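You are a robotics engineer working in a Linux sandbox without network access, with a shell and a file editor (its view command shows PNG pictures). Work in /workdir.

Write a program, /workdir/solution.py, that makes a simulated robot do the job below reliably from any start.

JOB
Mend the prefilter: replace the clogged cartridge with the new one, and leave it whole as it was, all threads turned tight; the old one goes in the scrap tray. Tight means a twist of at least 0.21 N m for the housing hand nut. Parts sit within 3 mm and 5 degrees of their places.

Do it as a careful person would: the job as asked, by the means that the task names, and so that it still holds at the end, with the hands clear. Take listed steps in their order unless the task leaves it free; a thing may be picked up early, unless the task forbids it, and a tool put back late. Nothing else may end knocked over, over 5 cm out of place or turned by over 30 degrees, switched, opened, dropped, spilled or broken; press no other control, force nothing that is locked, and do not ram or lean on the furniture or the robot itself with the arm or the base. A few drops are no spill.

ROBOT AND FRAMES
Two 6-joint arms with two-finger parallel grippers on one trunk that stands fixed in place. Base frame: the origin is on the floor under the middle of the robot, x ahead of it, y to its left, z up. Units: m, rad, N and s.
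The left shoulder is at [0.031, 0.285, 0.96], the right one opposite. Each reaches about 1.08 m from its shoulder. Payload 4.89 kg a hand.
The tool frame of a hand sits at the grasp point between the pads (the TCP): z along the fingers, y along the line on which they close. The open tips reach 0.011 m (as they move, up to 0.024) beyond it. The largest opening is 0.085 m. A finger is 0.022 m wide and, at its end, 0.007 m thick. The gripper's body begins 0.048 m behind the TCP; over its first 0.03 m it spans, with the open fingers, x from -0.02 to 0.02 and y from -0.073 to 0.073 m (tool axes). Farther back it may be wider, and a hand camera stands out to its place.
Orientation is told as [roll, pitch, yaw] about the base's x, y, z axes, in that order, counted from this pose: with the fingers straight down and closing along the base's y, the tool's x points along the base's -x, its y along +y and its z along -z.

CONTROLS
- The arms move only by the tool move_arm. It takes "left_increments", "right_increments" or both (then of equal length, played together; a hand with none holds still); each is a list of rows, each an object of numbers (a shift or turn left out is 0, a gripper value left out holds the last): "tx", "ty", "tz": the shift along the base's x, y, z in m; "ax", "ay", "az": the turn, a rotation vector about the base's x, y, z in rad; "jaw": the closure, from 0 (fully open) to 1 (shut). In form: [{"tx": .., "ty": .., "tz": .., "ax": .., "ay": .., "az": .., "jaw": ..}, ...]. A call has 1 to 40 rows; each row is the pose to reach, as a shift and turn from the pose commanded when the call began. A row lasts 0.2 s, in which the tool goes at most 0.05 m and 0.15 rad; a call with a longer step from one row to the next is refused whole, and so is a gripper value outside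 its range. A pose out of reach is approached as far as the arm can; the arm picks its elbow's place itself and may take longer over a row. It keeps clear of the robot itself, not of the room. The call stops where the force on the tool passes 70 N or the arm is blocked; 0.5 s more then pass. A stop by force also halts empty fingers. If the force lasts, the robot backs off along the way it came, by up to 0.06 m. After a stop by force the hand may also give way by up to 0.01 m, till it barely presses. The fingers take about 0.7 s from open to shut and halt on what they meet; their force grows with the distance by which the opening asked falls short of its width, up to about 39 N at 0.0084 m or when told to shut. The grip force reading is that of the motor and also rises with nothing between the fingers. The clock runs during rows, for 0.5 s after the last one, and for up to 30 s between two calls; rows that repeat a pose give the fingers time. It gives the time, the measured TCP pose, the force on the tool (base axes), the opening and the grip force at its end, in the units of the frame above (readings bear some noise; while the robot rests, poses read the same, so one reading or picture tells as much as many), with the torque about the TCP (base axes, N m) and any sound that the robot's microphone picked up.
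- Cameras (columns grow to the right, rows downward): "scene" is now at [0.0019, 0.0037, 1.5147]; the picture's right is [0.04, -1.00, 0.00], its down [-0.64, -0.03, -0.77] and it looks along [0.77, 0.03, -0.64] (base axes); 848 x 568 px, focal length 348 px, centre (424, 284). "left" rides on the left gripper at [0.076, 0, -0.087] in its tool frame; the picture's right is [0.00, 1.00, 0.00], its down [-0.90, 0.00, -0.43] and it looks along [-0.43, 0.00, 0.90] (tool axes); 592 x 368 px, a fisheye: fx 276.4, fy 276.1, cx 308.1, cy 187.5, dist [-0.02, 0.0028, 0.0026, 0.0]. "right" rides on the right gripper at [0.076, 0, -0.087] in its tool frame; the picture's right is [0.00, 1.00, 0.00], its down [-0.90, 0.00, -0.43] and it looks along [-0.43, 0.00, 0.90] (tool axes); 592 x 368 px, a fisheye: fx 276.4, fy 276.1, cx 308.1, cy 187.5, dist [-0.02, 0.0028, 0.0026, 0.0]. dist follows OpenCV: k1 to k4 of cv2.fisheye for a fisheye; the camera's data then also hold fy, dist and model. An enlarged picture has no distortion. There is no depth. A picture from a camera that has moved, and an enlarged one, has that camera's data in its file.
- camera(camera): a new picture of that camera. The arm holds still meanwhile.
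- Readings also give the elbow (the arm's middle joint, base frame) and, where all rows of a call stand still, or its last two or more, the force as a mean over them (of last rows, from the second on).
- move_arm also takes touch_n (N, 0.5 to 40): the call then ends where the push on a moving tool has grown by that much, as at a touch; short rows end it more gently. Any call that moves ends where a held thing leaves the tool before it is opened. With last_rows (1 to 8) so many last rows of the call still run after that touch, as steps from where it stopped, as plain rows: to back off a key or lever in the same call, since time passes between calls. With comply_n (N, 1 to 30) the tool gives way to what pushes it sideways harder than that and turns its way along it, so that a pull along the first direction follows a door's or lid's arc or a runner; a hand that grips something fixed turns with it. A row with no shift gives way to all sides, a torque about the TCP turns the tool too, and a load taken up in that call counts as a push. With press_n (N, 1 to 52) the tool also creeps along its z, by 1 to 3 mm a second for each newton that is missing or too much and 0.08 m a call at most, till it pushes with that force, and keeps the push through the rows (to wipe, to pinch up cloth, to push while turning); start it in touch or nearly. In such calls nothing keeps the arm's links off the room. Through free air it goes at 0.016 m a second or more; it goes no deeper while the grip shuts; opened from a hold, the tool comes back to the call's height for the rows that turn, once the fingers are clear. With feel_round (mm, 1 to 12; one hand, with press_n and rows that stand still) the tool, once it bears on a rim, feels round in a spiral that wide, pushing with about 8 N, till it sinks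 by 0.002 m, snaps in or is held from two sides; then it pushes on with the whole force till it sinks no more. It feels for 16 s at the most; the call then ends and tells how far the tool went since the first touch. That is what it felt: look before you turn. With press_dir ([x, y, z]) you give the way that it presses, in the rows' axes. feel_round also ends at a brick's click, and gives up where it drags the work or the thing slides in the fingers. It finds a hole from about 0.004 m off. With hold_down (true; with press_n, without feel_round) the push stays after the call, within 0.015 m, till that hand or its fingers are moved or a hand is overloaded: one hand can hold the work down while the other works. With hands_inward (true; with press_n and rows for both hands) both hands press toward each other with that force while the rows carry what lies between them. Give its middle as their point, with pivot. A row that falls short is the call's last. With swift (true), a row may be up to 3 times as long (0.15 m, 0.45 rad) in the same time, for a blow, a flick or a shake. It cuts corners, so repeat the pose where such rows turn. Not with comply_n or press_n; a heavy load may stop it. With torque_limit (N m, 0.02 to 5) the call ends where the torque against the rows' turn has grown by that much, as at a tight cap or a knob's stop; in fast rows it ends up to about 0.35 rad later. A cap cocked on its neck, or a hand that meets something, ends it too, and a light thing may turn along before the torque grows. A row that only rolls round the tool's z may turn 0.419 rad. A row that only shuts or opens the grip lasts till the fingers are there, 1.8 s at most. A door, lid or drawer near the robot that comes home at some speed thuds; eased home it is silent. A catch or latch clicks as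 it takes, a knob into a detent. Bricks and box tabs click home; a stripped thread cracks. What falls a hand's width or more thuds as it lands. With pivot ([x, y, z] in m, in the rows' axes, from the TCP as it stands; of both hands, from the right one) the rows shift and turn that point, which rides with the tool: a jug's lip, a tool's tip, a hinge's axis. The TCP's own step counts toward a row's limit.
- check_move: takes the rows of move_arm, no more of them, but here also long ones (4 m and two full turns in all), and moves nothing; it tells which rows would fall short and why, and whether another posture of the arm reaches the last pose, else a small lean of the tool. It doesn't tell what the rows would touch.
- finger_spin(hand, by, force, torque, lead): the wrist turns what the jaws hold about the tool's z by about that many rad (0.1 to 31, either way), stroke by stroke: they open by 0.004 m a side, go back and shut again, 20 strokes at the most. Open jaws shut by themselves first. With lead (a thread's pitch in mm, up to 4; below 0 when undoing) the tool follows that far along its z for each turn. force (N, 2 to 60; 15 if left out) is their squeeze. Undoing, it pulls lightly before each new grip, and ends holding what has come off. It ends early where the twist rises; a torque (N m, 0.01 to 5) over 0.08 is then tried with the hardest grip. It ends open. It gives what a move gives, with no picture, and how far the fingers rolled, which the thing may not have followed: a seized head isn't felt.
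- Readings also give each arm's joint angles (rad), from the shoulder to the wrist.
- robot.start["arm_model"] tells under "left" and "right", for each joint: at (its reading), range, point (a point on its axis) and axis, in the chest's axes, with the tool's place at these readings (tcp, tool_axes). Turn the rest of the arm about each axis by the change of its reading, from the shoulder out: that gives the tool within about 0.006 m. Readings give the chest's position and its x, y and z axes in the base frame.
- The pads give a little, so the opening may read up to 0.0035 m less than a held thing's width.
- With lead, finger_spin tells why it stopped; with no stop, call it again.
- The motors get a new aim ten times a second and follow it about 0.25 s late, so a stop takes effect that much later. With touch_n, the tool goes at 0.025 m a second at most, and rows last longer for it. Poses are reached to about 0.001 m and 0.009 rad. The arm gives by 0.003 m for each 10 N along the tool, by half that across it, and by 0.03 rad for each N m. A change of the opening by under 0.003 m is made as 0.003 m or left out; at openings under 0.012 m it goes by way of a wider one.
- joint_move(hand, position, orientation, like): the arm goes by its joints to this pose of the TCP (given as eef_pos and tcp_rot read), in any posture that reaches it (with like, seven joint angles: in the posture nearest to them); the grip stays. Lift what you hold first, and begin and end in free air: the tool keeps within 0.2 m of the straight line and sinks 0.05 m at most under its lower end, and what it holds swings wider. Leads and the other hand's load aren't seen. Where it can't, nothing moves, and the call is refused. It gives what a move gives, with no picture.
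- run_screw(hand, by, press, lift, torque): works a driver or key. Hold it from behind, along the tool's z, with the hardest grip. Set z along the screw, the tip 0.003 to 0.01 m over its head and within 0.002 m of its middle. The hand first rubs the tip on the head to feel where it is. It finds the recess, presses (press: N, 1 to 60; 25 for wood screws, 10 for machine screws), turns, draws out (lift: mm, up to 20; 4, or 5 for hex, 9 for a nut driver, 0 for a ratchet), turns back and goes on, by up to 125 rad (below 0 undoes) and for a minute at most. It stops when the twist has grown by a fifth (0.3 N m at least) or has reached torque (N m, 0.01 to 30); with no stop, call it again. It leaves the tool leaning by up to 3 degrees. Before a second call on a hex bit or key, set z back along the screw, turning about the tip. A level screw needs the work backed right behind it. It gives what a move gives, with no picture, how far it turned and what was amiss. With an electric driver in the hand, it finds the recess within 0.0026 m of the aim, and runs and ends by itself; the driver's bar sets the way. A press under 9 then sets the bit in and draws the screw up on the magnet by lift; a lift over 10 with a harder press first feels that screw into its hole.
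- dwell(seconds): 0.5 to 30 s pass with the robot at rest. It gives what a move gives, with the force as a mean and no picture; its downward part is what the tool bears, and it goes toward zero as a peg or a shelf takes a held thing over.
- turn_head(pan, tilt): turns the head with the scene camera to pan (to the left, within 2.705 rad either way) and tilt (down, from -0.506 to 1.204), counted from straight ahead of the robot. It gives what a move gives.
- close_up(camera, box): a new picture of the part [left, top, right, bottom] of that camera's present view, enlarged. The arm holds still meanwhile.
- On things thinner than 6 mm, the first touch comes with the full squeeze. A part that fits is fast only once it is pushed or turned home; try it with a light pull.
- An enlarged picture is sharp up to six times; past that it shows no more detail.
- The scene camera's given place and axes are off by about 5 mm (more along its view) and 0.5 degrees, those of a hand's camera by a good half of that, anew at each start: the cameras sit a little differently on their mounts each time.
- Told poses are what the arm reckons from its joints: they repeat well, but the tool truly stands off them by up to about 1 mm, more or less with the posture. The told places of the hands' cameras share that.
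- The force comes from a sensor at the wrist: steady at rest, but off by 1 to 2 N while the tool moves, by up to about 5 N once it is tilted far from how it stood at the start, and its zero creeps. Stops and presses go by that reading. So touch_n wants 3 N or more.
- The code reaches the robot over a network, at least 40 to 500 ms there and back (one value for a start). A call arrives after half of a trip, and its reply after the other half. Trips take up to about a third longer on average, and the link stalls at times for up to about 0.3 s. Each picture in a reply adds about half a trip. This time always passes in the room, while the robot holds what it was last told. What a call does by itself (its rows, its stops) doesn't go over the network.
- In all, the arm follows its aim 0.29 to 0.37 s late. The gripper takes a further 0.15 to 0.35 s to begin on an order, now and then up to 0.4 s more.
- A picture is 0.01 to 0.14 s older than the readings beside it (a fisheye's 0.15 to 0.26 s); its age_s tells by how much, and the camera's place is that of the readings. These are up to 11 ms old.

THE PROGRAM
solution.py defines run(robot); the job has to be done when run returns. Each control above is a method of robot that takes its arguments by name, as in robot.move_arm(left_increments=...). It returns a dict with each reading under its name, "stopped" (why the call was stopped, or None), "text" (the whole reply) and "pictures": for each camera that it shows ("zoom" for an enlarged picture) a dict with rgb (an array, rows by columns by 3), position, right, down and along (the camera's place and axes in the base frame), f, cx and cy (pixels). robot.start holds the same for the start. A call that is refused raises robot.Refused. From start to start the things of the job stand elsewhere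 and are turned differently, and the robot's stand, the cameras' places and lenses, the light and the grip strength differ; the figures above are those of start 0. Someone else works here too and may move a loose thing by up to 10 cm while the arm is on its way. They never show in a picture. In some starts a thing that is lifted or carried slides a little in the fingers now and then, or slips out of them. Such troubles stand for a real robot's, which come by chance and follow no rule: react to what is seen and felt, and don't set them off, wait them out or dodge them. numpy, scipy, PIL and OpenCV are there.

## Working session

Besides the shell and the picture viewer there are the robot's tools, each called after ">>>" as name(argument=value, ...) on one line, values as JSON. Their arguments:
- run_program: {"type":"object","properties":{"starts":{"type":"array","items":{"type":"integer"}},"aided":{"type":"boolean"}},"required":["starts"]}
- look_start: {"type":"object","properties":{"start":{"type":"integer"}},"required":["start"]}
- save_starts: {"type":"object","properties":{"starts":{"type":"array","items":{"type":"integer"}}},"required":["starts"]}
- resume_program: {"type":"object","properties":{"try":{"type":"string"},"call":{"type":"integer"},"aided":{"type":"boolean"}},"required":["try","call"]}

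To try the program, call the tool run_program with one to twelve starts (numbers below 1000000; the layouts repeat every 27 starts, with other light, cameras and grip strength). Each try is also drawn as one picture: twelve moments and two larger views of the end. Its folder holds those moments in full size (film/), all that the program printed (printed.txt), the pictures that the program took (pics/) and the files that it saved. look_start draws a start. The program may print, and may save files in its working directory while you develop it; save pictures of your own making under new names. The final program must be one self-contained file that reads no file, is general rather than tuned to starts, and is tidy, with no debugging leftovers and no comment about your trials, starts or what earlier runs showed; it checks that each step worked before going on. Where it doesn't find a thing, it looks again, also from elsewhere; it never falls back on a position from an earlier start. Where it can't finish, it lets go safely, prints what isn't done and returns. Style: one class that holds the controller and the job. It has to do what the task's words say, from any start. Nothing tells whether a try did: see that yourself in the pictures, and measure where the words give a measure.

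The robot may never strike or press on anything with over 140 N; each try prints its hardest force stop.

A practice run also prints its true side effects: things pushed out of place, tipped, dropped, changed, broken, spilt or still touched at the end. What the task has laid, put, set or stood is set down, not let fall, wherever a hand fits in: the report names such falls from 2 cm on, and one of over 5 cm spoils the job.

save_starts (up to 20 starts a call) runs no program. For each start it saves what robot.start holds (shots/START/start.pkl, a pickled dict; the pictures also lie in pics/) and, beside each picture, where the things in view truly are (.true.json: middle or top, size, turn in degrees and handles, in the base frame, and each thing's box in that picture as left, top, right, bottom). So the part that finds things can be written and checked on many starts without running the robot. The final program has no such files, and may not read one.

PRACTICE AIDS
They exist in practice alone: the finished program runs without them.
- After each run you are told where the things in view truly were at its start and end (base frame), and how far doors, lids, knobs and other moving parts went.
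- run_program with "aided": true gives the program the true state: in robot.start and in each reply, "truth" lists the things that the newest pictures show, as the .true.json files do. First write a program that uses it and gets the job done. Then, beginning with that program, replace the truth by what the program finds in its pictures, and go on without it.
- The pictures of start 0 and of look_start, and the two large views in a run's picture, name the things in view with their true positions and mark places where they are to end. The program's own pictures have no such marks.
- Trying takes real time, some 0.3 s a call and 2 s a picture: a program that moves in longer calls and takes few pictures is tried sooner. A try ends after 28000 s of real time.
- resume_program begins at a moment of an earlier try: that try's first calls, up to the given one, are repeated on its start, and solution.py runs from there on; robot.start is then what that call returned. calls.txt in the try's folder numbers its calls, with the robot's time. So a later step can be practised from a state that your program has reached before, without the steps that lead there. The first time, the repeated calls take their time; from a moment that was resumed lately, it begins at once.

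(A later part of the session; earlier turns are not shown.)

```bash
cd /workdir && ls -la . dev && cat build.sh && wc -l dev/main.py && sed -n 1,420p dev/main.py
```

```text
.:
total 132
drwxr-xr-x  8 agent agent  4096 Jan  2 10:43 .
drwxr-xr-x 22 root  root   4096 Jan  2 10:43 ..
-rwxr-xr-x  1 agent agent   226 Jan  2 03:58 build.sh
-rw-r--r--  1 agent agent  1406 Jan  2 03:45 col.py
drwxr-xr-x  2 agent agent  4096 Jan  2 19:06 dev
-rw-r--r--  1 agent agent  2788 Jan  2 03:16 lib_head.py
-rw-r--r--  1 agent agent   438 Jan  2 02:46 mont.py
drwxr-xr-x  2 agent agent  4096 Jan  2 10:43 pics
drwxr-xr-x 63 agent agent  4096 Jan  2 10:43 runs
-rw-r--r--  1 agent agent   581 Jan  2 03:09 sheet.py
drwxr-xr-x 29 agent agent  4096 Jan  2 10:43 shots
-rw-r--r--  1 agent agent 60322 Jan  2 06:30 solution.py
drwxr-xr-x  3 agent agent  4096 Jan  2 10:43 start0
-rw-r--r--  1 agent agent  2090 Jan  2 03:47 t1.py
-rw-r--r--  1 agent agent   498 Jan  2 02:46 tab.py
drwxr-xr-x  2 agent agent  4096 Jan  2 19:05 v
-rw-r--r--  1 agent agent  8443 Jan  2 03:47 vis.py

dev:
total 376
drwxr-xr-x 2 agent agent  4096 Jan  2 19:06 .
drwxr-xr-x 8 agent agent  4096 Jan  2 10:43 ..
-rw-r--r-- 1 agent agent  1172 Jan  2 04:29 data.py
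-rw-r--r-- 1 agent agent  1846 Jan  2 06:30 drops.py
-rw-r--r-- 1 agent agent   354 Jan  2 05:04 ed.py
-rw-r--r-- 1 agent agent  6260 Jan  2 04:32 ef.py
-rw-r--r-- 1 agent agent  3260 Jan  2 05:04 footer.py
-rw-r--r-- 1 agent agent 56656 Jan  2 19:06 main.py
-rw-r--r-- 1 agent agent 42279 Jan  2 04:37 main_v1.py
-rw-r--r-- 1 agent agent 47535 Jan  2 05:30 main_v2.py
-rw-r--r-- 1 agent agent 53336 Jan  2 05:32 main_v3.py
-rw-r--r-- 1 agent agent 55216 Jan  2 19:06 main_v4.py
-rw-r--r-- 1 agent agent   464 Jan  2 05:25 pic.py
-rw-r--r-- 1 agent agent 35385 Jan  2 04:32 res.pkl
-rwxr-xr-x 1 agent agent   301 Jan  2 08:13 seg.sh
-rw-r--r-- 1 agent agent  2081 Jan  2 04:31 shape.py
-rw-r--r-- 1 agent agent  1005 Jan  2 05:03 stats.py
-rw-r--r-- 1 agent agent  1120 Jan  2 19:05 t_fp.py
-rw-r--r-- 1 agent agent  1471 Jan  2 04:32 t_hold.py
-rw-r--r-- 1 agent agent  1036 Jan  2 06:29 t_map.py
-rw-r--r-- 1 agent agent   931 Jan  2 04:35 t_neg.py
-rw-r--r-- 1 agent agent  1562 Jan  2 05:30 t_off.py
-rw-r--r-- 1 agent agent  1253 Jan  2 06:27 t_spot.py
-rw-r--r-- 1 agent agent   668 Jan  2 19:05 t_wall.py
-rw-r--r-- 1 agent agent   624 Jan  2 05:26 tools.py
#!/bin/bash
cd /workdir
if [ "$1" = final ]; then cp dev/main.py solution.py; else cat dev/main.py dev/footer.py $1 > solution.py; fi
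python3 -c "import ast;ast.parse(open('/workdir/solution.py').read())" && wc -l solution.py
1063 dev/main.py
"""Changes the cartridge of the prefilter.

The nut and the housing are taken off and stood on the bench, the clogged cartridge goes to the
scrap tray, and the new cartridge, the housing and the nut go back over the centre rod.
A part's pose is the middle of its top face and its axis, which points from foot to top.
"""
import cv2
import numpy as np
from scipy.optimize import least_squares
from scipy.spatial.transform import Rotation

UP = np.array([0.0, 0.0, 1.0])
HANDS = ("left", "right")
NUT, HOUSING, OLD, NEW = "hand nut", "housing", "clogged cartridge", "new cartridge"

# body: length of the wide part; seat: height of the top over the bench when fitted; grip: depth of the
# point gripped, and how far the TCP stays behind it; rings, bores: radius and depth of the circular edges
# on the mantle and on the end faces; tilts: the ways it can rest on the bench; side: the mantle's colour.
CARTRIDGE = dict(radius=0.0216, height=0.064, body=0.064, seat=0.098, grip=(0.018, 0.008),
                 rings=[(0.0218, 0.0), (0.0218, 0.008), (0.0218, 0.056), (0.0218, 0.064)],
                 bores=[(0.0046, 0.0), (0.008, 0.064)], tilts=(0.0, np.pi / 2, np.pi))
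PARTS = {
    NUT: dict(radius=0.0163, height=0.019, body=0.0102, seat=0.131, grip=(0.005, 0.0132),
              rings=[(0.01575, 0.0), (0.0163, 0.0102)], bores=[(0.0043, 0.0), (0.008, 0.019), (0.0043, 0.019)],
              tilts=(0.0, 0.82, np.pi / 2, np.pi), colour="dark", side="dark"),
    HOUSING: dict(radius=0.0288, height=0.078, body=0.078, seat=0.112, grip=(0.020, 0.008),
                  rings=[(0.0288, 0.0), (0.0288, 0.0046), (0.0288, 0.078)], bores=[(0.0045, 0.0), (0.0255, 0.078)],
                  tilts=(0.0, np.pi / 2, np.pi), colour="blue", side="blue"),
    OLD: dict(CARTRIDGE, colour="soiled", side="brown"),
    NEW: dict(CARTRIDGE, colour="white", side="white"),
}
ROD_TIP = 0.128         # over the bench
THREAD_LENGTH = 0.0085  # the nut rides this far over its seat before the thread takes it
CUP_RADIUS, CUP_RIM = 0.036, 0.041
TRAY_FLOOR, TRAY_RIM = 0.004, 0.030
LEAFLET_HEIGHT = 0.27
PITCH = 0.00125
STROKE = 5.4            # rad, one sweep of the wrist
TWIST = 0.40            # N m, about twice what counts as tight
GOOD_FIT = 0.54         # share of a part's edges that a picture has to show

OPENING = 0.085
FINGER_WIDTH = 0.022
FINGER_TIP = 0.0217     # beyond the TCP, with the jaws half open
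ARM_BASE = {"left": np.array([0.06, 0.42, 0.96]), "right": np.array([0.06, -0.42, 0.96])}
OUTWARD = {"left": 1.0, "right": -1.0}
ARM_SPAN, WRIST_SIDE, WRIST_LINK, TOOL_LENGTH = 0.808, 0.134, 0.100, 0.242
MOST_LEAN, MOST_ROLL = 0.95, 2.75
MOST_ASIDE = 0.52       # the wrist stays this near the filter, and so off the walls
CARRY_PACE = 0.012      # m in a row, with a part in the hand
LEANS = (0.0, 0.08, 0.16, 0.26, 0.4, 0.52, 0.65, 0.8, -0.2, -0.4, -0.65, -0.8, -0.92)
YAWS = np.arange(60) * np.pi / 30


def unit(vector):
    return vector / (np.linalg.norm(vector, axis=-1, keepdims=True) + 1e-12)


def ramp(value, low, high):
    return np.clip((value - low) / (high - low), 0.0, 1.0)


def apart(a, b):
    """Level distance between points."""
    return np.linalg.norm((a - b)[..., :2], axis=-1)


def grid(centre, spans, step):
    ticks = [np.arange(-round(span / step), round(span / step) + 1) * step for span in spans]
    return centre + np.stack(np.meshgrid(*ticks, indexing="ij"), -1)


def attitude(yaw, lean):
    """Tool axes with the fingers closing level and leaning from plumb towards the direction yaw."""
    return Rotation.from_euler("ZY", [yaw, -lean]).as_matrix() @ np.diag([-1.0, 1.0, -1.0])


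def is_vertical(axis):
    return abs(axis[2]) > 0.95


def extent(part, top, axis):
    """Heights of the lowest and the highest point of a part."""
    ends = top[2] - np.array([0.0, PARTS[part]["height"] * axis[2]])
    rim = PARTS[part]["radius"] * np.hypot(*axis[:2])
    return ends.min() - rim, ends.max() + rim


def tilt_of(axis):
    return np.arccos(np.clip(axis[2], -1.0, 1.0))


def resting_tilt(part, axis):
    return min(PARTS[part]["tilts"], key=lambda tilt: abs(tilt - tilt_of(axis)))


def rest_height(part, tilt):
    """Height of the top's middle over the floor on which the part rests with this tilt."""
    circles = PARTS[part]["rings"] + PARTS[part]["bores"]
    return max(depth * np.cos(tilt) + radius * np.sin(tilt) for radius, depth in circles)


def grip_point(part, top, axis, frame):
    """Where the TCP goes to grip a part near its upper end, with the finger tips clear of the floor."""
    depth, back = PARTS[part]["grip"]
    position = top - (depth if axis[2] > -0.5 else PARTS[part]["body"] - depth) * axis - back * frame[:, 2]
    tips = position[2] + FINGER_TIP * frame[2, 2] - 0.5 * FINGER_WIDTH * abs(frame[2, 0])
    return position + max(top[2] - rest_height(part, tilt_of(axis)) + 0.002 - tips, 0.0) * UP


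def open_width(part):
    return 2 * PARTS[part]["radius"] + 0.018


class PrefilterJob:
    def __init__(self, robot):
        self.robot = robot
        self.readings = dict(robot.start)
        self.lenses = {name: (robot.start["pictures"][name], self.mount(name)) for name in ("scene", *HANDS)}
        self.camera_errors = {name: np.zeros(3) for name in self.lenses}
        self.base = None        # the point of the bench top under the rod
        self.pipes = None       # their direction
        self.tray = None        # corners of its rim
        self.bench = None       # points of the bench top, the free room round each, and its distance from the edge
        self.leaflet = []       # points along its foot
        self.places = {}        # part -> (top, axis) as last seen
        self.held = None        # (hand, part, top and axis in the tool's axes)
        self.upset = set()      # parts that have fallen and may no longer stand upright
        self.missed = {}        # part -> where a hand last looked for it in vain

    # ------------------------------------------------------------------ moving

    def call(self, control, **arguments):
        reply = getattr(self.robot, control)(**arguments)
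        self.readings.update(reply)
        return reply

    def pose(self, hand):
        turn = Rotation.from_euler("xyz", self.readings[hand + "_tcp_rot"]).as_matrix()
        return np.array(self.readings[hand + "_eef_pos"]), turn @ attitude(0.0, 0.0)

    def play(self, hand, steps, first=(), **options):
        """Runs rows of (shift, turn); tells whether the call was stopped."""
        rows = [dict(zip(("tx", "ty", "tz", "ax", "ay", "az"), map(float, step))) for step in steps]
        stopped = self.call("move_arm", **{hand + "_increments": [*first, *rows]}, **options)["stopped"]
        if self.held and "left the tool" in (stopped or ""):
            part, self.held = self.held[1], None
            self.upset.add(part)
            raise RuntimeError(f"the {part} has slipped out of the fingers")
        return bool(stopped)

    def move(self, hand, position, frame=None, pace=0.035, **options):
        """A straight move that starts and ends softly; tells whether it was stopped."""
        here, now = self.pose(hand)
        turn = np.zeros(3) if frame is None else Rotation.from_matrix(frame @ now.T).as_rotvec()
        pace = CARRY_PACE if self.held else pace
        count = int(max(np.linalg.norm(position - here) / pace, np.linalg.norm(turn) / 0.105)) + 1
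        share = np.linspace(0.0, 1.0, min(count, 38) + 1)[1:]
        share = share - 0.35 * np.sin(2 * np.pi * share) / (2 * np.pi)
        return self.play(hand, np.outer([*share, 1.0, 1.0], np.r_[position - here, turn]), **options)

    def go(self, hand, position, frame=None, pace=0.035, within=0.012):
        """A move through free air that has to arrive; corrects until it is within the tolerance."""
        for _ in range(3):
            if self.move(hand, position, frame, pace):
                raise RuntimeError(f"the {hand} arm was stopped: {self.readings['stopped']}")
            miss = np.linalg.norm(self.pose(hand)[0] - position)
            if miss < within:
                return
        if miss > max(within, 0.003):
            raise RuntimeError(f"the {hand} arm falls {miss * 1000:.0f} mm short")

    def feel_to(self, hand, position, force):
        """A slow move that ends at a touch; gives how far short of its aim it ended."""
        here = self.pose(hand)[0]
        count = int(np.linalg.norm(position - here) / 0.02) + 1
        self.play(hand, np.outer([*np.arange(1, count + 1) / count, 1.0], np.r_[position - here, 0, 0, 0]), touch_n=force)
        return (position - self.pose(hand)[0]) @ unit(position - here)

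    def set_jaws(self, hand, width):
        self.play(hand, [], first=[{"jaw": max(0.0, 1.0 - width / OPENING)}])

    def rise(self, hand, height):
        here = self.pose(hand)[0]
        if here[2] < height - 0.003:
            self.go(hand, np.r_[here[:2], height], pace=0.025)

    def travel(self, hand, position, frame):
        """Up, and then across to over the position, clear of the rod; wide turns are made plumb."""
        now = self.pose(hand)[1]
        height = max(self.travel_height(now, self.held), self.travel_height(frame, self.held))
        self.rise(hand, height)
        here, goal = self.pose(hand)[0], np.r_[position[:2], max(height, position[2])]
        yaws = [np.arctan2(-axes[0, 1], axes[1, 1]) for axes in (now, frame)]
        turn = self.wrist(hand, goal, attitude(yaws[1], 0.0))[1] - self.wrist(hand, here, attitude(yaws[0], 0.0))[1]
        if abs(turn) > 1.5:
            shares = np.linspace(0.0, 1.0, int(abs(turn) / 2.6) + 2)
            for share in shares[1:] if is_vertical(now[:, 2]) else shares:
                self.go(hand, here, attitude(yaws[0] + share * turn, 0.0), within=0.15)
        self.go(hand, goal, frame)

    def travel_height(self, frame, held):
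        lowest = min(extent(held[1], frame @ held[2], frame @ held[3])[0] - 0.016, -0.045) if held else -0.055
        return self.base[2] + ROD_TIP - lowest

    def rest(self):
        """Takes the hands aside, out of the scene camera's view of the bench."""
        for hand in HANDS:
            aside = ARM_BASE[hand] + [0.45, -0.03 * OUTWARD[hand], 0.16]
            if np.linalg.norm(self.pose(hand)[0] - aside) > 0.02:
                if self.base is None:
                    self.go(hand, aside, attitude(0.0, 0.0))
                else:
                    self.travel(hand, aside, attitude(0.0, 0.0))

    # ------------------------------------------------------------------ planning

    @staticmethod
    def wrist(hand, position, frame):
        """Spare reach of the arm at a tool pose, and the roll of its last joint."""
        centre = position - TOOL_LENGTH * frame[:, 2] - ARM_BASE[hand]
        heading = np.arctan2(centre[1], centre[0]) + OUTWARD[hand] * np.arcsin(WRIST_SIDE / np.hypot(*centre[:2]))
        normal = np.array([-np.sin(heading), np.cos(heading), 0.0])
        link = unit(np.cross(frame[:, 2], normal))
        joint = centre - WRIST_LINK * link - (centre @ normal) * normal
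        return ARM_SPAN - np.linalg.norm(joint), np.arctan2(link @ -frame[:, 1], link @ -frame[:, 0])

    def obstacles(self, but):
        """What stands on the bench, as upright cylinders: x, y, height of the top, radius."""
        things = [(self.base + 0.012 * UP, 0.075), (self.base + CUP_RIM * UP, CUP_RADIUS)]
        things += [(self.base + s * self.pipes + 0.036 * UP, 0.011) for s in (-0.076, -0.062, -0.048, 0.048, 0.062, 0.076)]
        things += [(point + LEAFLET_HEIGHT * UP, 0.005) for point in self.leaflet]
        if not self.on_rod(but):
            things.append((self.base + ROD_TIP * UP, 0.005))
        for part, (top, axis) in self.places.items():
            if part != but and not (self.on_rod(part) and self.on_rod(but)):
                ends = (top, top - PARTS[part]["height"] * axis)
                things += [(np.r_[end[:2], extent(part, top, axis)[1]], PARTS[part]["radius"]) for end in ends]
        for a, b in zip(self.tray, np.roll(self.tray, 1, 0)):
            things += [(point, 0.004) for point in np.linspace(a, b, 15)]
        return np.array([[*top, radius] for top, radius in things])

    def clearance(self, position, frame, width, things):
        """The least gaps from the gripper, taken as a set of balls, to the things and to the bench."""
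        finger = [(0.006, width / 2 + 0.003, 0.016, 0.006), (-0.006, width / 2 + 0.003, 0.016, 0.006),
                  (0.0, width / 2 + 0.003, -0.002, 0.012), (0.0, width / 2 + 0.012, -0.026, 0.016),
                  (0.0, 0.05, -0.062, 0.025)]
        balls = np.array([*finger, *np.multiply(finger, [1, -1, 1, 1]), (0.0, 0.0, -0.09, 0.04),
                          (0.0, 0.0, -0.15, 0.05), (0.08, 0.0, -0.097, 0.03), (0.045, 0.0, -0.12, 0.03)])
        centres = position + balls[:, :3] @ frame.T
        beside = np.maximum(apart(centres[:, None], things[:, :3]) - things[:, 3], 0.0)
        above = np.maximum(centres[:, 2:] - things[:, 2], 0.0)
        return (np.hypot(beside, above) - balls[:, 3:]).min(), (centres[:, 2] - balls[:, 3]).min() - self.base[2]

    def best_pose(self, hand, part, poses, things):
        """Of tool poses (cost, position, frame), the most plumb, free and comfortable one that the arm reaches."""
        best = (np.inf, None, None)
        for cost, position, frame in poses:
            lean = tilt_of(-frame[:, 2])
            if lean > MOST_LEAN or abs(position[1] - TOOL_LENGTH * frame[1, 2] - self.base[1]) > MOST_ASIDE:
                continue
            spare, roll = self.wrist(hand, position, frame)
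            high = np.r_[position[:2], self.base[2] + ROD_TIP + max(PARTS[part]["height"], 0.05) + 0.008]
            spare = min(spare, self.wrist(hand, high, frame)[0])
            cost += abs(roll) + 3 * lean * (1 + lean) + ramp(spare, 0.04, 0.0)
            if cost < best[0] and spare > 0 and abs(roll) < MOST_ROLL:
                gap, over_bench = self.clearance(position, frame, open_width(part), things)
                cost += 3 * ramp(gap, 0.015, 0.0) + 500 * max(-gap, 0.0)
                if cost < best[0] and gap > -0.003 and over_bench > 0.0:
                    best = (cost, position, frame)
        return best

    def stance(self, hand, part, hold, top, tilt, things):
        """The best tool pose with the part, held as given, at top; a tilted part shows its top to the robot."""
        point, axis = hold
        lean = np.arctan2(-axis[0], -axis[2])
        poses = []
        for frame in (attitude(yaw, lean + turn) for yaw in YAWS for turn in {tilt, -tilt}):
            level = frame @ axis * [1, 1, 0]
            poses.append((8 * (np.sin(tilt) + level @ unit(top - ARM_BASE[hand])),
                          top + 0.5 * PARTS[part]["body"] * level - frame @ point, frame))
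        return self.best_pose(hand, part, poses, things)

    def plan_grip(self, part, goal=None, tilt=0.0, hands=HANDS, leans=LEANS):
        """The hand and the tool axes that best take the part to its goal, or else to a free spot; None if none does."""
        top, axis = self.places[part]
        things = self.obstacles(part)
        choices = [YAWS] if is_vertical(axis) else np.arctan2(axis[1], axis[0]) + np.array([[0.0], [np.pi]])
        best = (np.inf, None)
        for hand in hands:
            place = self.free_spot(hand, part) + rest_height(part, tilt) * UP if goal is None else goal
            for frames in ([attitude(yaw, lean) for yaw in yaws] for lean in leans for yaws in choices):
                poses = [(0.0, grip_point(part, top, axis, frame), frame) for frame in frames]
                cost, position, frame = self.best_pose(hand, part, poses, things)
                if cost < best[0]:
                    cost += self.stance(hand, part, (frame.T @ (top - position), frame.T @ axis), place, tilt, things)[0]
                    cost += apart(top, ARM_BASE[hand]) + apart(top, place)
                    if cost < best[0]:
                        best = (cost, (hand, frame))
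        return best[1]

    def on_rod(self, part):
        return part in self.places and apart(self.places[part][0], self.base) < 0.012

    def seat(self, part):
        return self.base + PARTS[part]["seat"] * UP

    def free_spot(self, hand, part):
        """A place on the bench with room round it, near the filter, far from the edge and within reach."""
        points, room, inland = self.bench
        room = room - PARTS[part]["radius"]
        cost = apart(points, self.base) - 8 * np.minimum(room, 0.05) - 3 * np.minimum(inland, 0.2)
        cost += 20 * np.maximum(apart(points, ARM_BASE[hand]) - 0.83, 0.0)
        return points[np.argmin(cost + 10 * (room < 0.02) + 10 * (apart(points, self.base) > MOST_ASIDE - 0.1))]

    # ------------------------------------------------------------------ pictures

    def mount(self, camera):
        return (np.zeros(3), np.eye(3)) if camera == "scene" else self.pose(camera)

    def lens(self, camera):
        """The data that a picture of this camera would have now."""
        view, (origin, axes) = self.lenses[camera]
        position, frame = self.mount(camera)
        turn = frame @ axes.T
        return dict(view, position=position + turn @ (view["position"] - origin),
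                    **{name: turn @ view[name] for name in ("right", "down", "along")})

    def look(self, camera, points=None):
        """A picture, enlarged round the points if any are given, with the camera's known error taken out."""
        if points is None:
            view = self.call("camera", camera=camera)["pictures"][camera]
            self.lenses[camera] = (view, self.mount(camera))
        else:
            lens = self.lens(camera)
            pixels = self.project(lens, points).reshape(-1, 2)
            size = np.array(lens["rgb"].shape[1::-1])
            low = np.clip(pixels.min(0), 0, size - 60)
            high = np.clip(pixels.max(0), low + 50, size)
            view = self.call("close_up", camera=camera, box=[int(edge) for edge in (*low, *high)])["pictures"]["zoom"]
        error = self.mount(camera)[1] @ self.camera_errors[camera]
        return dict(view, position=view["position"] - error, colours=self.colours(view["rgb"]))

    def calibrate(self, camera, seen, known):
        """Learns the camera's error from a point whose place is known."""
        self.camera_errors[camera] += self.mount(camera)[1].T @ (seen - known)

    @staticmethod
    def project(view, points):
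        ray = np.asarray(points) - view["position"]
        x, y, z = ray @ view["right"], ray @ view["down"], ray @ view["along"]
        if view.get("model") == "fisheye":
            off = np.hypot(x, y) + 1e-9
            angle = np.arctan2(off, z)
            scale = angle * np.polyval([*view["dist"][::-1], 1.0], angle * angle) / off
        else:
            scale = 1.0 / np.maximum(z, 1e-3)
        return np.stack([view["cx"] - 0.5 + view["f"] * x * scale,
                         view["cy"] - 0.5 + view.get("fy", view["f"]) * y * scale], -1)

    @staticmethod
    def sample(image, pixels):
        flat = np.clip(pixels, -9, 9999).reshape(-1, 2).astype(np.float32)
        padded = np.pad(flat, ((0, -len(flat) % 1024), (0, 0))).reshape(-1, 1024, 2)
        values = cv2.remap(image, padded, None, cv2.INTER_LINEAR, borderValue=0).reshape(-1, *image.shape[2:])
        return values[:len(flat)].reshape(pixels.shape[:-1] + image.shape[2:])

    def shows(self, view, colour, points):
        return self.sample(view["colours"][colour], self.project(view, points))

    @staticmethod
    def colours(rgb):
        """How much each pixel looks like each material; the green bench sets the white balance."""
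        rgb = cv2.GaussianBlur(rgb.astype(np.float32), (0, 0), 0.8) + 6.0
        red, blue = np.log(rgb[..., 0] / rgb[..., 1]), np.log(rgb[..., 2] / rgb[..., 1])
        light = rgb.max(-1)
        greenish = (red < -0.12) & (red > -0.55) & (blue < 0.02) & (blue > -0.35) & (light > 70)
        level, tint = (np.median(light[greenish]), np.median(red[greenish])) if greenish.mean() > 0.01 else (180.0, -0.28)
        light = light / level
        not_green = ramp(red - tint, 0.08, 0.16)
        maps = dict(
            bench=(1 - not_green) * ramp(red - tint, -0.35, -0.25) * ramp(blue, 0.08, 0.02) * ramp(light, 0.4, 0.55),
            blue=ramp(blue, 0.10, 0.22) * ramp(blue - red, 0.15, 0.3),
            red=ramp(red, 0.35, 0.55) * ramp(blue, -0.45, -0.3),
            white=not_green * ramp(red, 0.3, 0.2) * ramp(blue, -0.5, -0.4) * ramp(blue, 0.2, 0.1) * ramp(light, 0.35, 0.5),
            brown=ramp(red, 0.15, 0.3) * ramp(blue, -0.35, -0.5),
            dark=ramp(light, 0.62, 0.48) * ramp(np.abs(blue - red), 0.4, 0.25) * ramp(red, 0.4, 0.25))
        maps["copper"] = maps["brown"] * ramp(light, 0.4, 0.6)
        maps["soiled"] = np.maximum(maps["white"], maps["brown"])
        return {name: values.astype(np.float32) for name, values in maps.items()}

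    @staticmethod
    def outline(eye, tops, axes, radius, length, count):
        """Points round the silhouettes of cylinders (top arc, side, foot arc, side) and their radial directions."""
        rise = np.sum((eye - tops) * axes, -1, keepdims=True)
        level = eye - tops - rise * axes
        half = np.arccos(np.minimum(radius / (np.linalg.norm(level, axis=-1, keepdims=True) + 1e-9), 1.0))
        s = (np.arange(count) + 0.5) / count
        near, far = half * (2 * s - 1), half + 2 * (np.pi - half) * s
        angle = np.concatenate([np.where(rise > 0, far, near), -half + 0 * s,
                                np.where(rise < -length, far, near), half + 0 * s], -1)[..., None]
        depth = np.concatenate([0 * s, s, 1 + 0 * s, s])[:, None] * length
        radial = np.cos(angle) * unit(level)[:, None] + np.sin(angle) * np.cross(axes, unit(level))[:, None]
        return tops[:, None] + radius * radial - depth * axes[:, None], radial

    def match(self, view, part, tops, axes, margin):
        """The pose, among those given, whose silhouette has the part's colour inside and not outside."""
        spec = PARTS[part]
        tops, axes = (array.reshape(-1, 3) for array in np.broadcast_arrays(tops, axes))
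        towards = unit(view["position"] - tops)
        rims = tops + spec["radius"] * unit(towards - np.sum(towards * axes, -1, keepdims=True) * axes)
        mantle = rims - np.array([0.25, 0.5, 0.75])[:, None, None] * spec["body"] * axes
        likely = self.shows(view, spec["side"], mantle).max(0) > 0.3
        if not likely.any():
            return tops[0], axes[0], 0.0
        tops, axes = tops[likely], axes[likely]

        def likeness(grow):
            points, _ = self.outline(view["position"], tops + grow * axes, axes, spec["radius"] + grow, spec["body"] + 2 * grow, 6)
            return self.shows(view, spec["colour"], points).mean(-1)
```

```bash
cd /workdir && sed -n 420,760p dev/main.py
```

```text
            return self.shows(view, spec["colour"], points).mean(-1)

        scores = 0.7 * likeness(-margin) + 0.3 * likeness(-0.4 * min(spec["radius"], spec["body"])) - likeness(margin)
        best = np.argmax(scores)
        return tops[best], axes[best], scores[best]

    def edges(self, eye, spec, tops, axes):
        """Points on the edges of a part in these poses, the edges' directions, and which of them the eye sees."""
        rise = np.sum((eye - tops) * axes, -1, keepdims=True)
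        level = eye - tops - rise * axes
        distance = np.linalg.norm(level, axis=-1, keepdims=True) + 1e-9
        rows = []
        for radius, depth in spec["rings"] + spec["bores"]:
            count = 36 if radius > 0.01 else 16
            angle = (np.arange(count) + 0.5) * 2 * np.pi / count
            facing = (rise > 0.01) if depth == 0 else (rise < -depth - 0.01) & (depth >= spec["body"])
            near = (np.cos(angle) > radius / distance) & ((radius, depth) in spec["rings"])
            rows.append(np.broadcast_arrays(angle, radius, depth, False, facing | near))
        count = int(spec["body"] / 0.004) + 1
        angle = np.arccos(np.minimum(spec["radius"] / distance, 1.0)) * np.repeat([-1, 1], count)
        depth = np.tile(np.arange(count) + 0.5, 2) * spec["body"] / count
        rows.append(np.broadcast_arrays(angle, spec["radius"], depth, True, distance > spec["radius"]))
        angle, radius, depth, wall, seen = (np.concatenate(column, -1)[..., None] for column in zip(*rows))
        axes, towards = axes[:, None], unit(level)[:, None]
        aside = np.cross(axes, towards)
        points = tops[:, None] + radius * (np.cos(angle) * towards + np.sin(angle) * aside) - depth * axes
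        if self.base is not None:
            seen[(apart(points, self.base) < CUP_RADIUS) & (points[..., 2] < self.base[2] + CUP_RIM)] = False
        return points, np.where(wall, axes, np.cos(angle) * aside - np.sin(angle) * towards), seen[..., 0]

    @staticmethod
    def gradients(rgb, blur):
        """The structure tensor of a picture: xx, xy and yy at each pixel."""
        down, right = np.gradient(np.log(cv2.GaussianBlur(rgb.astype(np.float32), (0, 0), blur) + 20), axis=(0, 1))
        return np.stack([(right * right).sum(-1), (right * down).sum(-1), (down * down).sum(-1)], -1)

    def trace(self, view, points, directions):
        """Edge points in the picture, and the edges' normals there."""
        pixels = self.project(view, points)
        return pixels, unit(self.project(view, points + 1e-4 * directions) - pixels)[..., ::-1] * [1, -1]

    def contrast(self, tensor, pixels, normals):
        """How much more the picture changes along the normals than across them."""
        xx, xy, yy = np.moveaxis(self.sample(tensor, pixels), -1, 0)
        x, y = np.moveaxis(normals, -1, 0)
        return (xx - yy) * (x * x - y * y) + 4 * xy * x * y

    def rate(self, view, spec, tops, axes):
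        """For each pose, the share of the part's edges that run along edges of the picture."""
        tensor = self.gradients(view["rgb"], 2.0)
        tensor /= tensor[..., :1] + tensor[..., 2:] + 0.012 ** 2
        scores = []
        for first in range(0, len(tops), 2000):
            points, directions, seen = self.edges(view["position"], spec, tops[first:first + 2000], axes[first:first + 2000])
            scores.append((self.contrast(tensor, *self.trace(view, points, directions)) * seen).sum(-1) / seen.sum(-1))
        return np.concatenate(scores)

    def snap(self, tensor, pixels, normals, reach):
        """The likeliest edge of the picture within reach of each pixel, and whether there is one."""
        steps = np.arange(-reach, reach + 0.1, 0.5)
        normal = normals[:, None]
        line = pixels[:, None] + steps[:, None] * normal
        sharp = np.mean([self.contrast(tensor, line + k * normal[..., ::-1] * [1, -1], normal) for k in (-2, 0, 2)], 0)
        sharp = np.sqrt(np.maximum(sharp, 0.0))
        peak = (sharp >= np.roll(sharp, 1, 1)) & (sharp > np.roll(sharp, -1, 1)) & (sharp > 0.008) & (np.abs(steps) < reach)
        merit = peak * np.sqrt(sharp) * np.exp(-0.85 * (steps / reach) ** 2)
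        best = np.clip(merit.argmax(1), 1, len(steps) - 2)
        a, b, c = (sharp[np.arange(len(best)), best + k] for k in (-1, 0, 1))
        offset = steps[best] + 0.25 * (a - c) / np.minimum(a - 2 * b + c, -1e-9)
        return pixels + offset[:, None] * normals, merit.max(1) > 0

    def refine(self, view, tensor, spec, top, axis, freedom):
        """Draws a pose onto the picture's edges along the rows of freedom (shift, turn); gives it with its support."""
        def moved(q):
            return top + (q @ freedom)[:3], Rotation.from_rotvec((q @ freedom)[3:])

        def misses(q):
            place, turn = moved(q)
            return np.sum((self.project(view, place + turn.apply(local)) - found) * normals, -1)[good]

        q = np.zeros(len(freedom))
        for reach in (5.0, 3.0, 2.5):
            place, turn = moved(q)
            points, directions, seen = (a[0] for a in self.edges(view["position"], spec, place[None], turn.apply(axis)[None]))
            local = turn.inv().apply(points - place)
            pixels, normals = self.trace(view, points, directions)
            found, good = self.snap(tensor, pixels, normals, reach)
            good &= seen
            if good.sum() < 10:
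                return top, axis, 0.0
            q = least_squares(lambda q: np.r_[misses(q), 0.5 * q], q, loss="cauchy", f_scale=0.7).x
        place, turn = moved(q)
        return place, turn.apply(axis), np.exp(-0.5 * misses(q) ** 2).sum() / seen.sum()

    def fit(self, view, part, tops, axes, freedom):
        """Refines the best few of the poses given; gives the top, the axis and the quality of the best."""
        spec = PARTS[part]
        tops, axes = (array.reshape(-1, 3) for array in np.broadcast_arrays(tops, axes))
        scores = self.rate(view, spec, tops, axes)
        tensor = self.gradients(view["rgb"], 1.0)
        fits = []
        for _ in range(5):
            best = np.argmax(scores)
            fits.append(self.refine(view, tensor, spec, tops[best], axes[best], freedom))
            scores[np.linalg.norm(tops - tops[best], axis=1) + 0.03 * np.linalg.norm(axes - axes[best], axis=1) < 0.003] = -1
        top, axis, support = max(fits, key=lambda found: found[2])
        return top, axis, (support + self.rate(view, spec, top[None], axis[None])[0]) / 2

    def close_look(self, camera, part, top, axis, margin):
        spec = PARTS[part]
        ends = top - np.outer([0.0, spec["body"]], axis)
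        spans = 1.2 * (spec["radius"] * np.sqrt(np.maximum(1 - axis * axis, 0.0)) + margin)
        return self.look(camera, np.array([ends + step for step in np.vstack([np.diag(spans), -np.diag(spans)])]))

    def inspect(self, camera, part, top, axis, spans, swings=(0.0, 0.0, 0.0)):
        """Fits a part that is within spans along, and swings about, the base's axes of a pose."""
        view = self.close_look(camera, part, top, axis, max(spans) + 0.004)
        half = 0.5 * PARTS[part]["body"]
        axes = Rotation.from_rotvec(grid(np.zeros(3), swings, 0.06).reshape(-1, 3)).apply(axis)
        step = 0.001 if len(axes) < 12 else 0.002
        tops = grid(top - half * axis, spans, step).reshape(-1, 1, 3) + half * axes
        return self.fit(view, part, tops, axes, np.diag([*spans, *[0.1 * any(swings)] * 3]))

    def measure(self, camera, part, top, axis, spans, swings=(0.0, 0.0, 0.0)):
        *pose, quality = self.inspect(camera, part, top, axis, spans, swings)
        if quality < GOOD_FIT:
            self.missed[part] = top
            raise RuntimeError(f"the {camera} camera does not find the {part} where it should be")
        return pose

    def inspect_hold(self):
        """Checks that the part is still in the fingers, and measures how it sits there."""
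        hand, part, point, axis = self.held
        self.check_hold()
        position, frame = self.pose(hand)
        top, axis = position + frame @ point, frame @ axis
        view = self.close_look(hand, part, top, axis, 0.016)
        shifts = grid(np.zeros(3), (0.012, 0.0, 0.014), 0.001).reshape(-1, 3) @ frame.T
        turns = Rotation.from_rotvec(np.linspace(-0.32, 0.32, 17)[:, None] * frame[:, 1]).apply(axis)
        freedom = np.vstack([np.c_[frame.T * [[0.01], [0.001], [0.01]], np.zeros((3, 3))], np.r_[0, 0, 0, 0.1 * frame[:, 1]]])
        top, axis, quality = self.fit(view, part, top + shifts[:, None], turns, freedom)
        if quality > GOOD_FIT:
            self.held = (hand, part, frame.T @ (top - position), frame.T @ axis)

    def check_hold(self):
        hand, part = self.held[:2]
        if abs(self.readings[hand + "_grip_width"] - 2 * PARTS[part]["radius"] + 0.0015) > 0.004:
            raise RuntimeError(f"the {part} is not in the fingers")

    # ------------------------------------------------------------------ finding things

    def spot_filter(self):
        """The housing's top as the scene camera sees it, or None."""
        view = self.look("scene")
        _, _, stats, middles = cv2.connectedComponentsWithStats((view["colours"]["blue"] > 0.5).astype(np.uint8))
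        tops = [np.zeros((0, 3))]
        for u, v in middles[1:][stats[1:, cv2.CC_STAT_AREA] > 60]:
            ray = unit((u - view["cx"]) * view["right"] + (v - view["cy"]) * view["down"] + view["f"] * view["along"])
            line = view["position"] + np.arange(0.7, 1.5, 0.02)[:, None] * ray + 0.04 * UP
            line = line[(line[:, 0] < 1.15) & (np.abs(line[:, 1]) < 0.6) & (line[:, 2] < 1.05)]
            tops += [grid(point, (0.0, 0.006, 0.009), 0.003).reshape(-1, 3) for point in line]
        tops = np.vstack(tops)
        for _ in range(3):
            if not len(tops):
                break
            guess = self.match(view, HOUSING, tops, UP, 0.004)[0]
            zoom = self.close_look("scene", HOUSING, guess, UP, 0.04)
            top, _, quality = self.fit(zoom, HOUSING, self.along_ray(zoom, guess, 0.3, 0.03, 0.0013), UP, 0.03 * np.eye(6)[:3])
            if quality > GOOD_FIT:
                return top
            tops = tops[np.linalg.norm(self.project(view, tops) - self.project(view, guess), axis=1) > 12]
        return None

    @staticmethod
    def along_ray(view, point, depth, width, step):
        """Points round the line of sight through a point."""
        line = point + np.arange(-depth, depth, 10 * step)[:, None] * unit(point - view["position"])
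        return grid(line[:, None, None, None], (0.0, 0.6 * width, width), step)

    def find_filter(self):
        """Finds the filter from the head, then measures it with a hand: two opposite views and a touch."""
        self.rest()
        self.base = None
        for pan in (0.0, 0.35, -0.35):
            self.call("turn_head", pan=pan, tilt=0.75)
            rough = self.spot_filter()
            if rough is not None:
                break
        else:
            raise RuntimeError("the filter is not to be seen")
        self.base = rough - PARTS[HOUSING]["seat"] * UP
        hand = min(HANDS, key=lambda name: apart(rough, ARM_BASE[name]))
        self.set_jaws(hand, 0.044)
        nearer = -0.05 * unit((rough - ARM_BASE[hand]) * [1, 1, 0])
        self.travel(hand, self.seat(NUT) + nearer + 0.1 * UP, self.plumb(hand, 0.0))
        top = self.match(self.look(hand), HOUSING, self.along_ray(self.lens("scene"), rough, 0.06, 0.03, 0.0015), UP, 0.002)[0]
        top = self.measure(hand, HOUSING, top, UP, (0.014, 0.014, 0.02))[0] + PARTS[NUT]["height"] * UP
        sights = []
        for roll in (-np.pi / 2, np.pi / 2):
            self.base = top - PARTS[NUT]["seat"] * UP
            self.roll_to(hand, roll)
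            self.go(hand, top + 0.038 * UP)
            sights.append(self.measure(hand, NUT, top, UP, (0.012, 0.012, 0.008))[0])
        top = np.mean(sights, 0)
        self.go(hand, top + 0.02 * UP, within=0.001)
        if self.feel_to(hand, top - 0.01 * UP, 4.0) < 0.002:
            raise RuntimeError("the fingers do not feel the housing")
        lid = np.r_[top[:2], self.pose(hand)[0][2] - FINGER_TIP]
        self.go(hand, top + 0.038 * UP)
        self.base = lid - PARTS[HOUSING]["seat"] * UP
        self.calibrate(hand, sights[1], self.seat(NUT))
        self.calibrate("scene", rough, lid)
        self.places = {part: (self.seat(part), UP) for part in (OLD, HOUSING, NUT)}
        return True

    def calibrate_other_hand(self):
        """Shows the housing, whose place is known by now, to the camera of the other hand."""
        self.survey(NUT)
        plan = self.plan_grip(HOUSING, hands=[hand for hand in HANDS if not self.camera_errors[hand].any()])
        if plan:
            hand, frame = plan
            self.travel(hand, self.base, frame)
            seen = self.measure(hand, HOUSING, self.seat(HOUSING), UP, (0.008, 0.008, 0.008))[0]
            self.calibrate(hand, seen, self.seat(HOUSING))
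        return True

    def find_tray(self, view):
        """Updates the tray's rim from the red patch in a picture; tells whether it was seen."""
        step = 0.002
        points = grid(self.base + 0.5 * TRAY_RIM * UP, (0.35, 0.55, 0.0), step)[:, :, 0]
        red = cv2.morphologyEx((self.shows(view, "red", points) > 0.5).astype(np.uint8), cv2.MORPH_OPEN, np.ones((3, 3)))
        red = cv2.morphologyEx(red, cv2.MORPH_CLOSE, np.ones((9, 9)))
        patches = cv2.findContours(red, cv2.RETR_EXTERNAL, cv2.CHAIN_APPROX_SIMPLE)[0]
        patch = max(patches, key=cv2.contourArea, default=None)
        if patch is None or cv2.contourArea(patch) * step ** 2 < 0.008:
            return False
        corners = cv2.boxPoints(cv2.minAreaRect(patch))[:, ::-1] * step + points[0, 0, :2]
        corners = corners.mean(0) + 0.92 * (corners - corners.mean(0))
        self.tray = np.c_[corners, np.full(4, self.base[2] + TRAY_RIM)]
        return True

    def map_bench(self, view):
        """Notes the direction of the pipes, the foot of the leaflet, and where the bench is free."""
        around = grid(np.zeros(3), (0.07, 0.07, 0.0), 0.002).reshape(-1, 3)
        around = around[np.linalg.norm(around, axis=1) < 0.07]
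        copper = self.shows(view, "copper", self.base + 0.028 * UP + around)
        angle = np.angle(np.sum(copper * (around[:, 0] + 1j * around[:, 1]) ** 2)) / 2
        self.pipes = np.array([np.cos(angle), np.sin(angle), 0.0])
        step = 0.003
        points = grid(self.base, (0.35, 0.6, 0.0), step)[:, :, 0]
        free = cv2.medianBlur((self.shows(view, "bench", points) > 0.5).astype(np.uint8), 7)
        wide = cv2.findNonZero(cv2.morphologyEx(free, cv2.MORPH_OPEN, np.ones((11, 11))))
        if wide is None:
            raise RuntimeError("the bench is not to be seen")
        whole = cv2.fillConvexPoly(np.zeros_like(free), cv2.convexHull(wide), 1)
        room, inland = (cv2.distanceTransform(np.pad(mask, 1), cv2.DIST_L2, 5)[1:-1, 1:-1] * step for mask in (free, whole))
        self.bench = (points.reshape(-1, 3), room.ravel(), inland.ravel())
        hidden = whole * (free == 0) * (self.shows(view, "red", points) < 0.5) * (points[..., 0] > self.base[0] + 0.09)
        paper = cv2.morphologyEx(hidden, cv2.MORPH_OPEN, np.ones((25, 25)))
        self.leaflet = [points[column.argmax(), k] for k, column in enumerate(paper.T) if k % 5 == 0 and column.any()]

    def floors(self, view, part):
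        """Points of the bench and of the tray's floor where the part may be."""
        points, _, inland = self.bench
        points = points[(inland > 0.015) & (apart(points, self.base) < 0.55)]
        ring = points[:, None] + (PARTS[part]["radius"] + 0.008) * np.c_[np.cos(YAWS), np.sin(YAWS), 0 * YAWS][::5]
        red = self.shows(view, "red", ring).mean(1)
        points[red > 0.3] += TRAY_FLOOR * UP
        possible = (self.shows(view, "bench", ring).mean(1) + red > 0.2) & (apart(points, self.base) > 0.05)
        for other, (top, _) in self.places.items():
            if other != part:
                possible &= apart(points, top) > 0.03
        return points[possible]

    def search_bench(self, camera, view, part):
        """Finds by colour where a part may rest, and takes a close look there; gives its pose or None."""
        spec = PARTS[part]
        floors = self.floors(view, part)
        sights = []
        for tilt in spec["tilts"]:
            axes = np.c_[np.sin(tilt) * np.cos(YAWS), np.sin(tilt) * np.sin(YAWS), np.cos(tilt) + 0 * YAWS][::3]
            axes, swing = (axes[:1], 0.0) if is_vertical(axes[0]) else (axes, np.pi)
            middles = floors + (rest_height(part, tilt) - 0.5 * spec["body"] * np.cos(tilt)) * UP
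            middles = middles[self.shows(view, spec["colour"], middles) > 0.3]
            for _ in range(3):
                if not len(middles):
                    break
                guess, axis, score = self.match(view, part, middles[:, None] + 0.5 * spec["body"] * axes, axes, 0.0025)
                if score < 0.3:
                    break
                middles = middles[apart(middles, guess - 0.5 * spec["body"] * axis) > 0.02]
                spans = (0.014, 0.012, 0.0) if swing else (0.026, 0.016, 0.0)
                top, axis, quality = self.inspect(camera, part, guess, axis, spans, (0.0, 0.0, swing))
                refuted = camera == "scene" and part in self.missed and apart(top, self.missed[part]) < 0.006
                score = self.match(view, part, top, axis, 0.0025)[2]
                if quality > GOOD_FIT and score > 0.25 and not refuted:
                    sights.append((quality + 0.3 * score - 0.01 * tilt, top, axis))
                    break
            if sights and tilt == 0 and part not in self.upset:
                break
        return max(sights, key=lambda sight: sight[0])[1:] if sights else None

    def search_rod(self, camera, view, part):
        """Looks for a part on the rod, where it may hang higher than its seat; gives its pose or None."""
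        swings = self.wobble(part, UP)
        spans = (0.0, 0.005 + 0.02 * swings[0], 0.024)
        top, axis, quality = self.inspect(camera, part, self.seat(part) + 0.02 * UP, UP, spans, swings)
        return (top, axis) if quality > GOOD_FIT else None

    def wobble(self, part, axis):
        """How far a part may be turned from the pose in which it is expected."""
        if not is_vertical(axis):
            return 0.0, 0.0, 0.25
        return (0.18, 0.18, 0.0) if part in self.upset and self.on_rod(part) else (0.0, 0.0, 0.0)

    def overview(self):
        return self.look("scene", grid(self.base, (0.27, 0.54, 0.0), 0.27))

    def viewpoints(self):
        """Pictures of the bench from one place after another: the head first, then the hands."""
        self.rest()
        view = self.overview()
        self.map_bench(view)
        self.find_tray(view)
        yield "scene", view
        for hand in HANDS:
            for side in (0.28, 0.1):
                self.travel(hand, self.base + [-0.12, side * OUTWARD[hand], 0.28], attitude(0.0, 0.12))
                view = self.look(hand)
                if self.tray is None:
                    self.find_tray(view)
                yield hand, view
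            self.rest()

    def survey(self, part):
        """Looks over the bench with the hands aside, notes where the loose parts are, and finds the part."""
        first, second = (self.search_rod, self.search_bench)[::1 if self.on_rod(part) else -1]
        for camera, view in self.viewpoints():
            pose = first(camera, view, part) or second(camera, view, part)
            if pose:
                self.places[part] = pose
```

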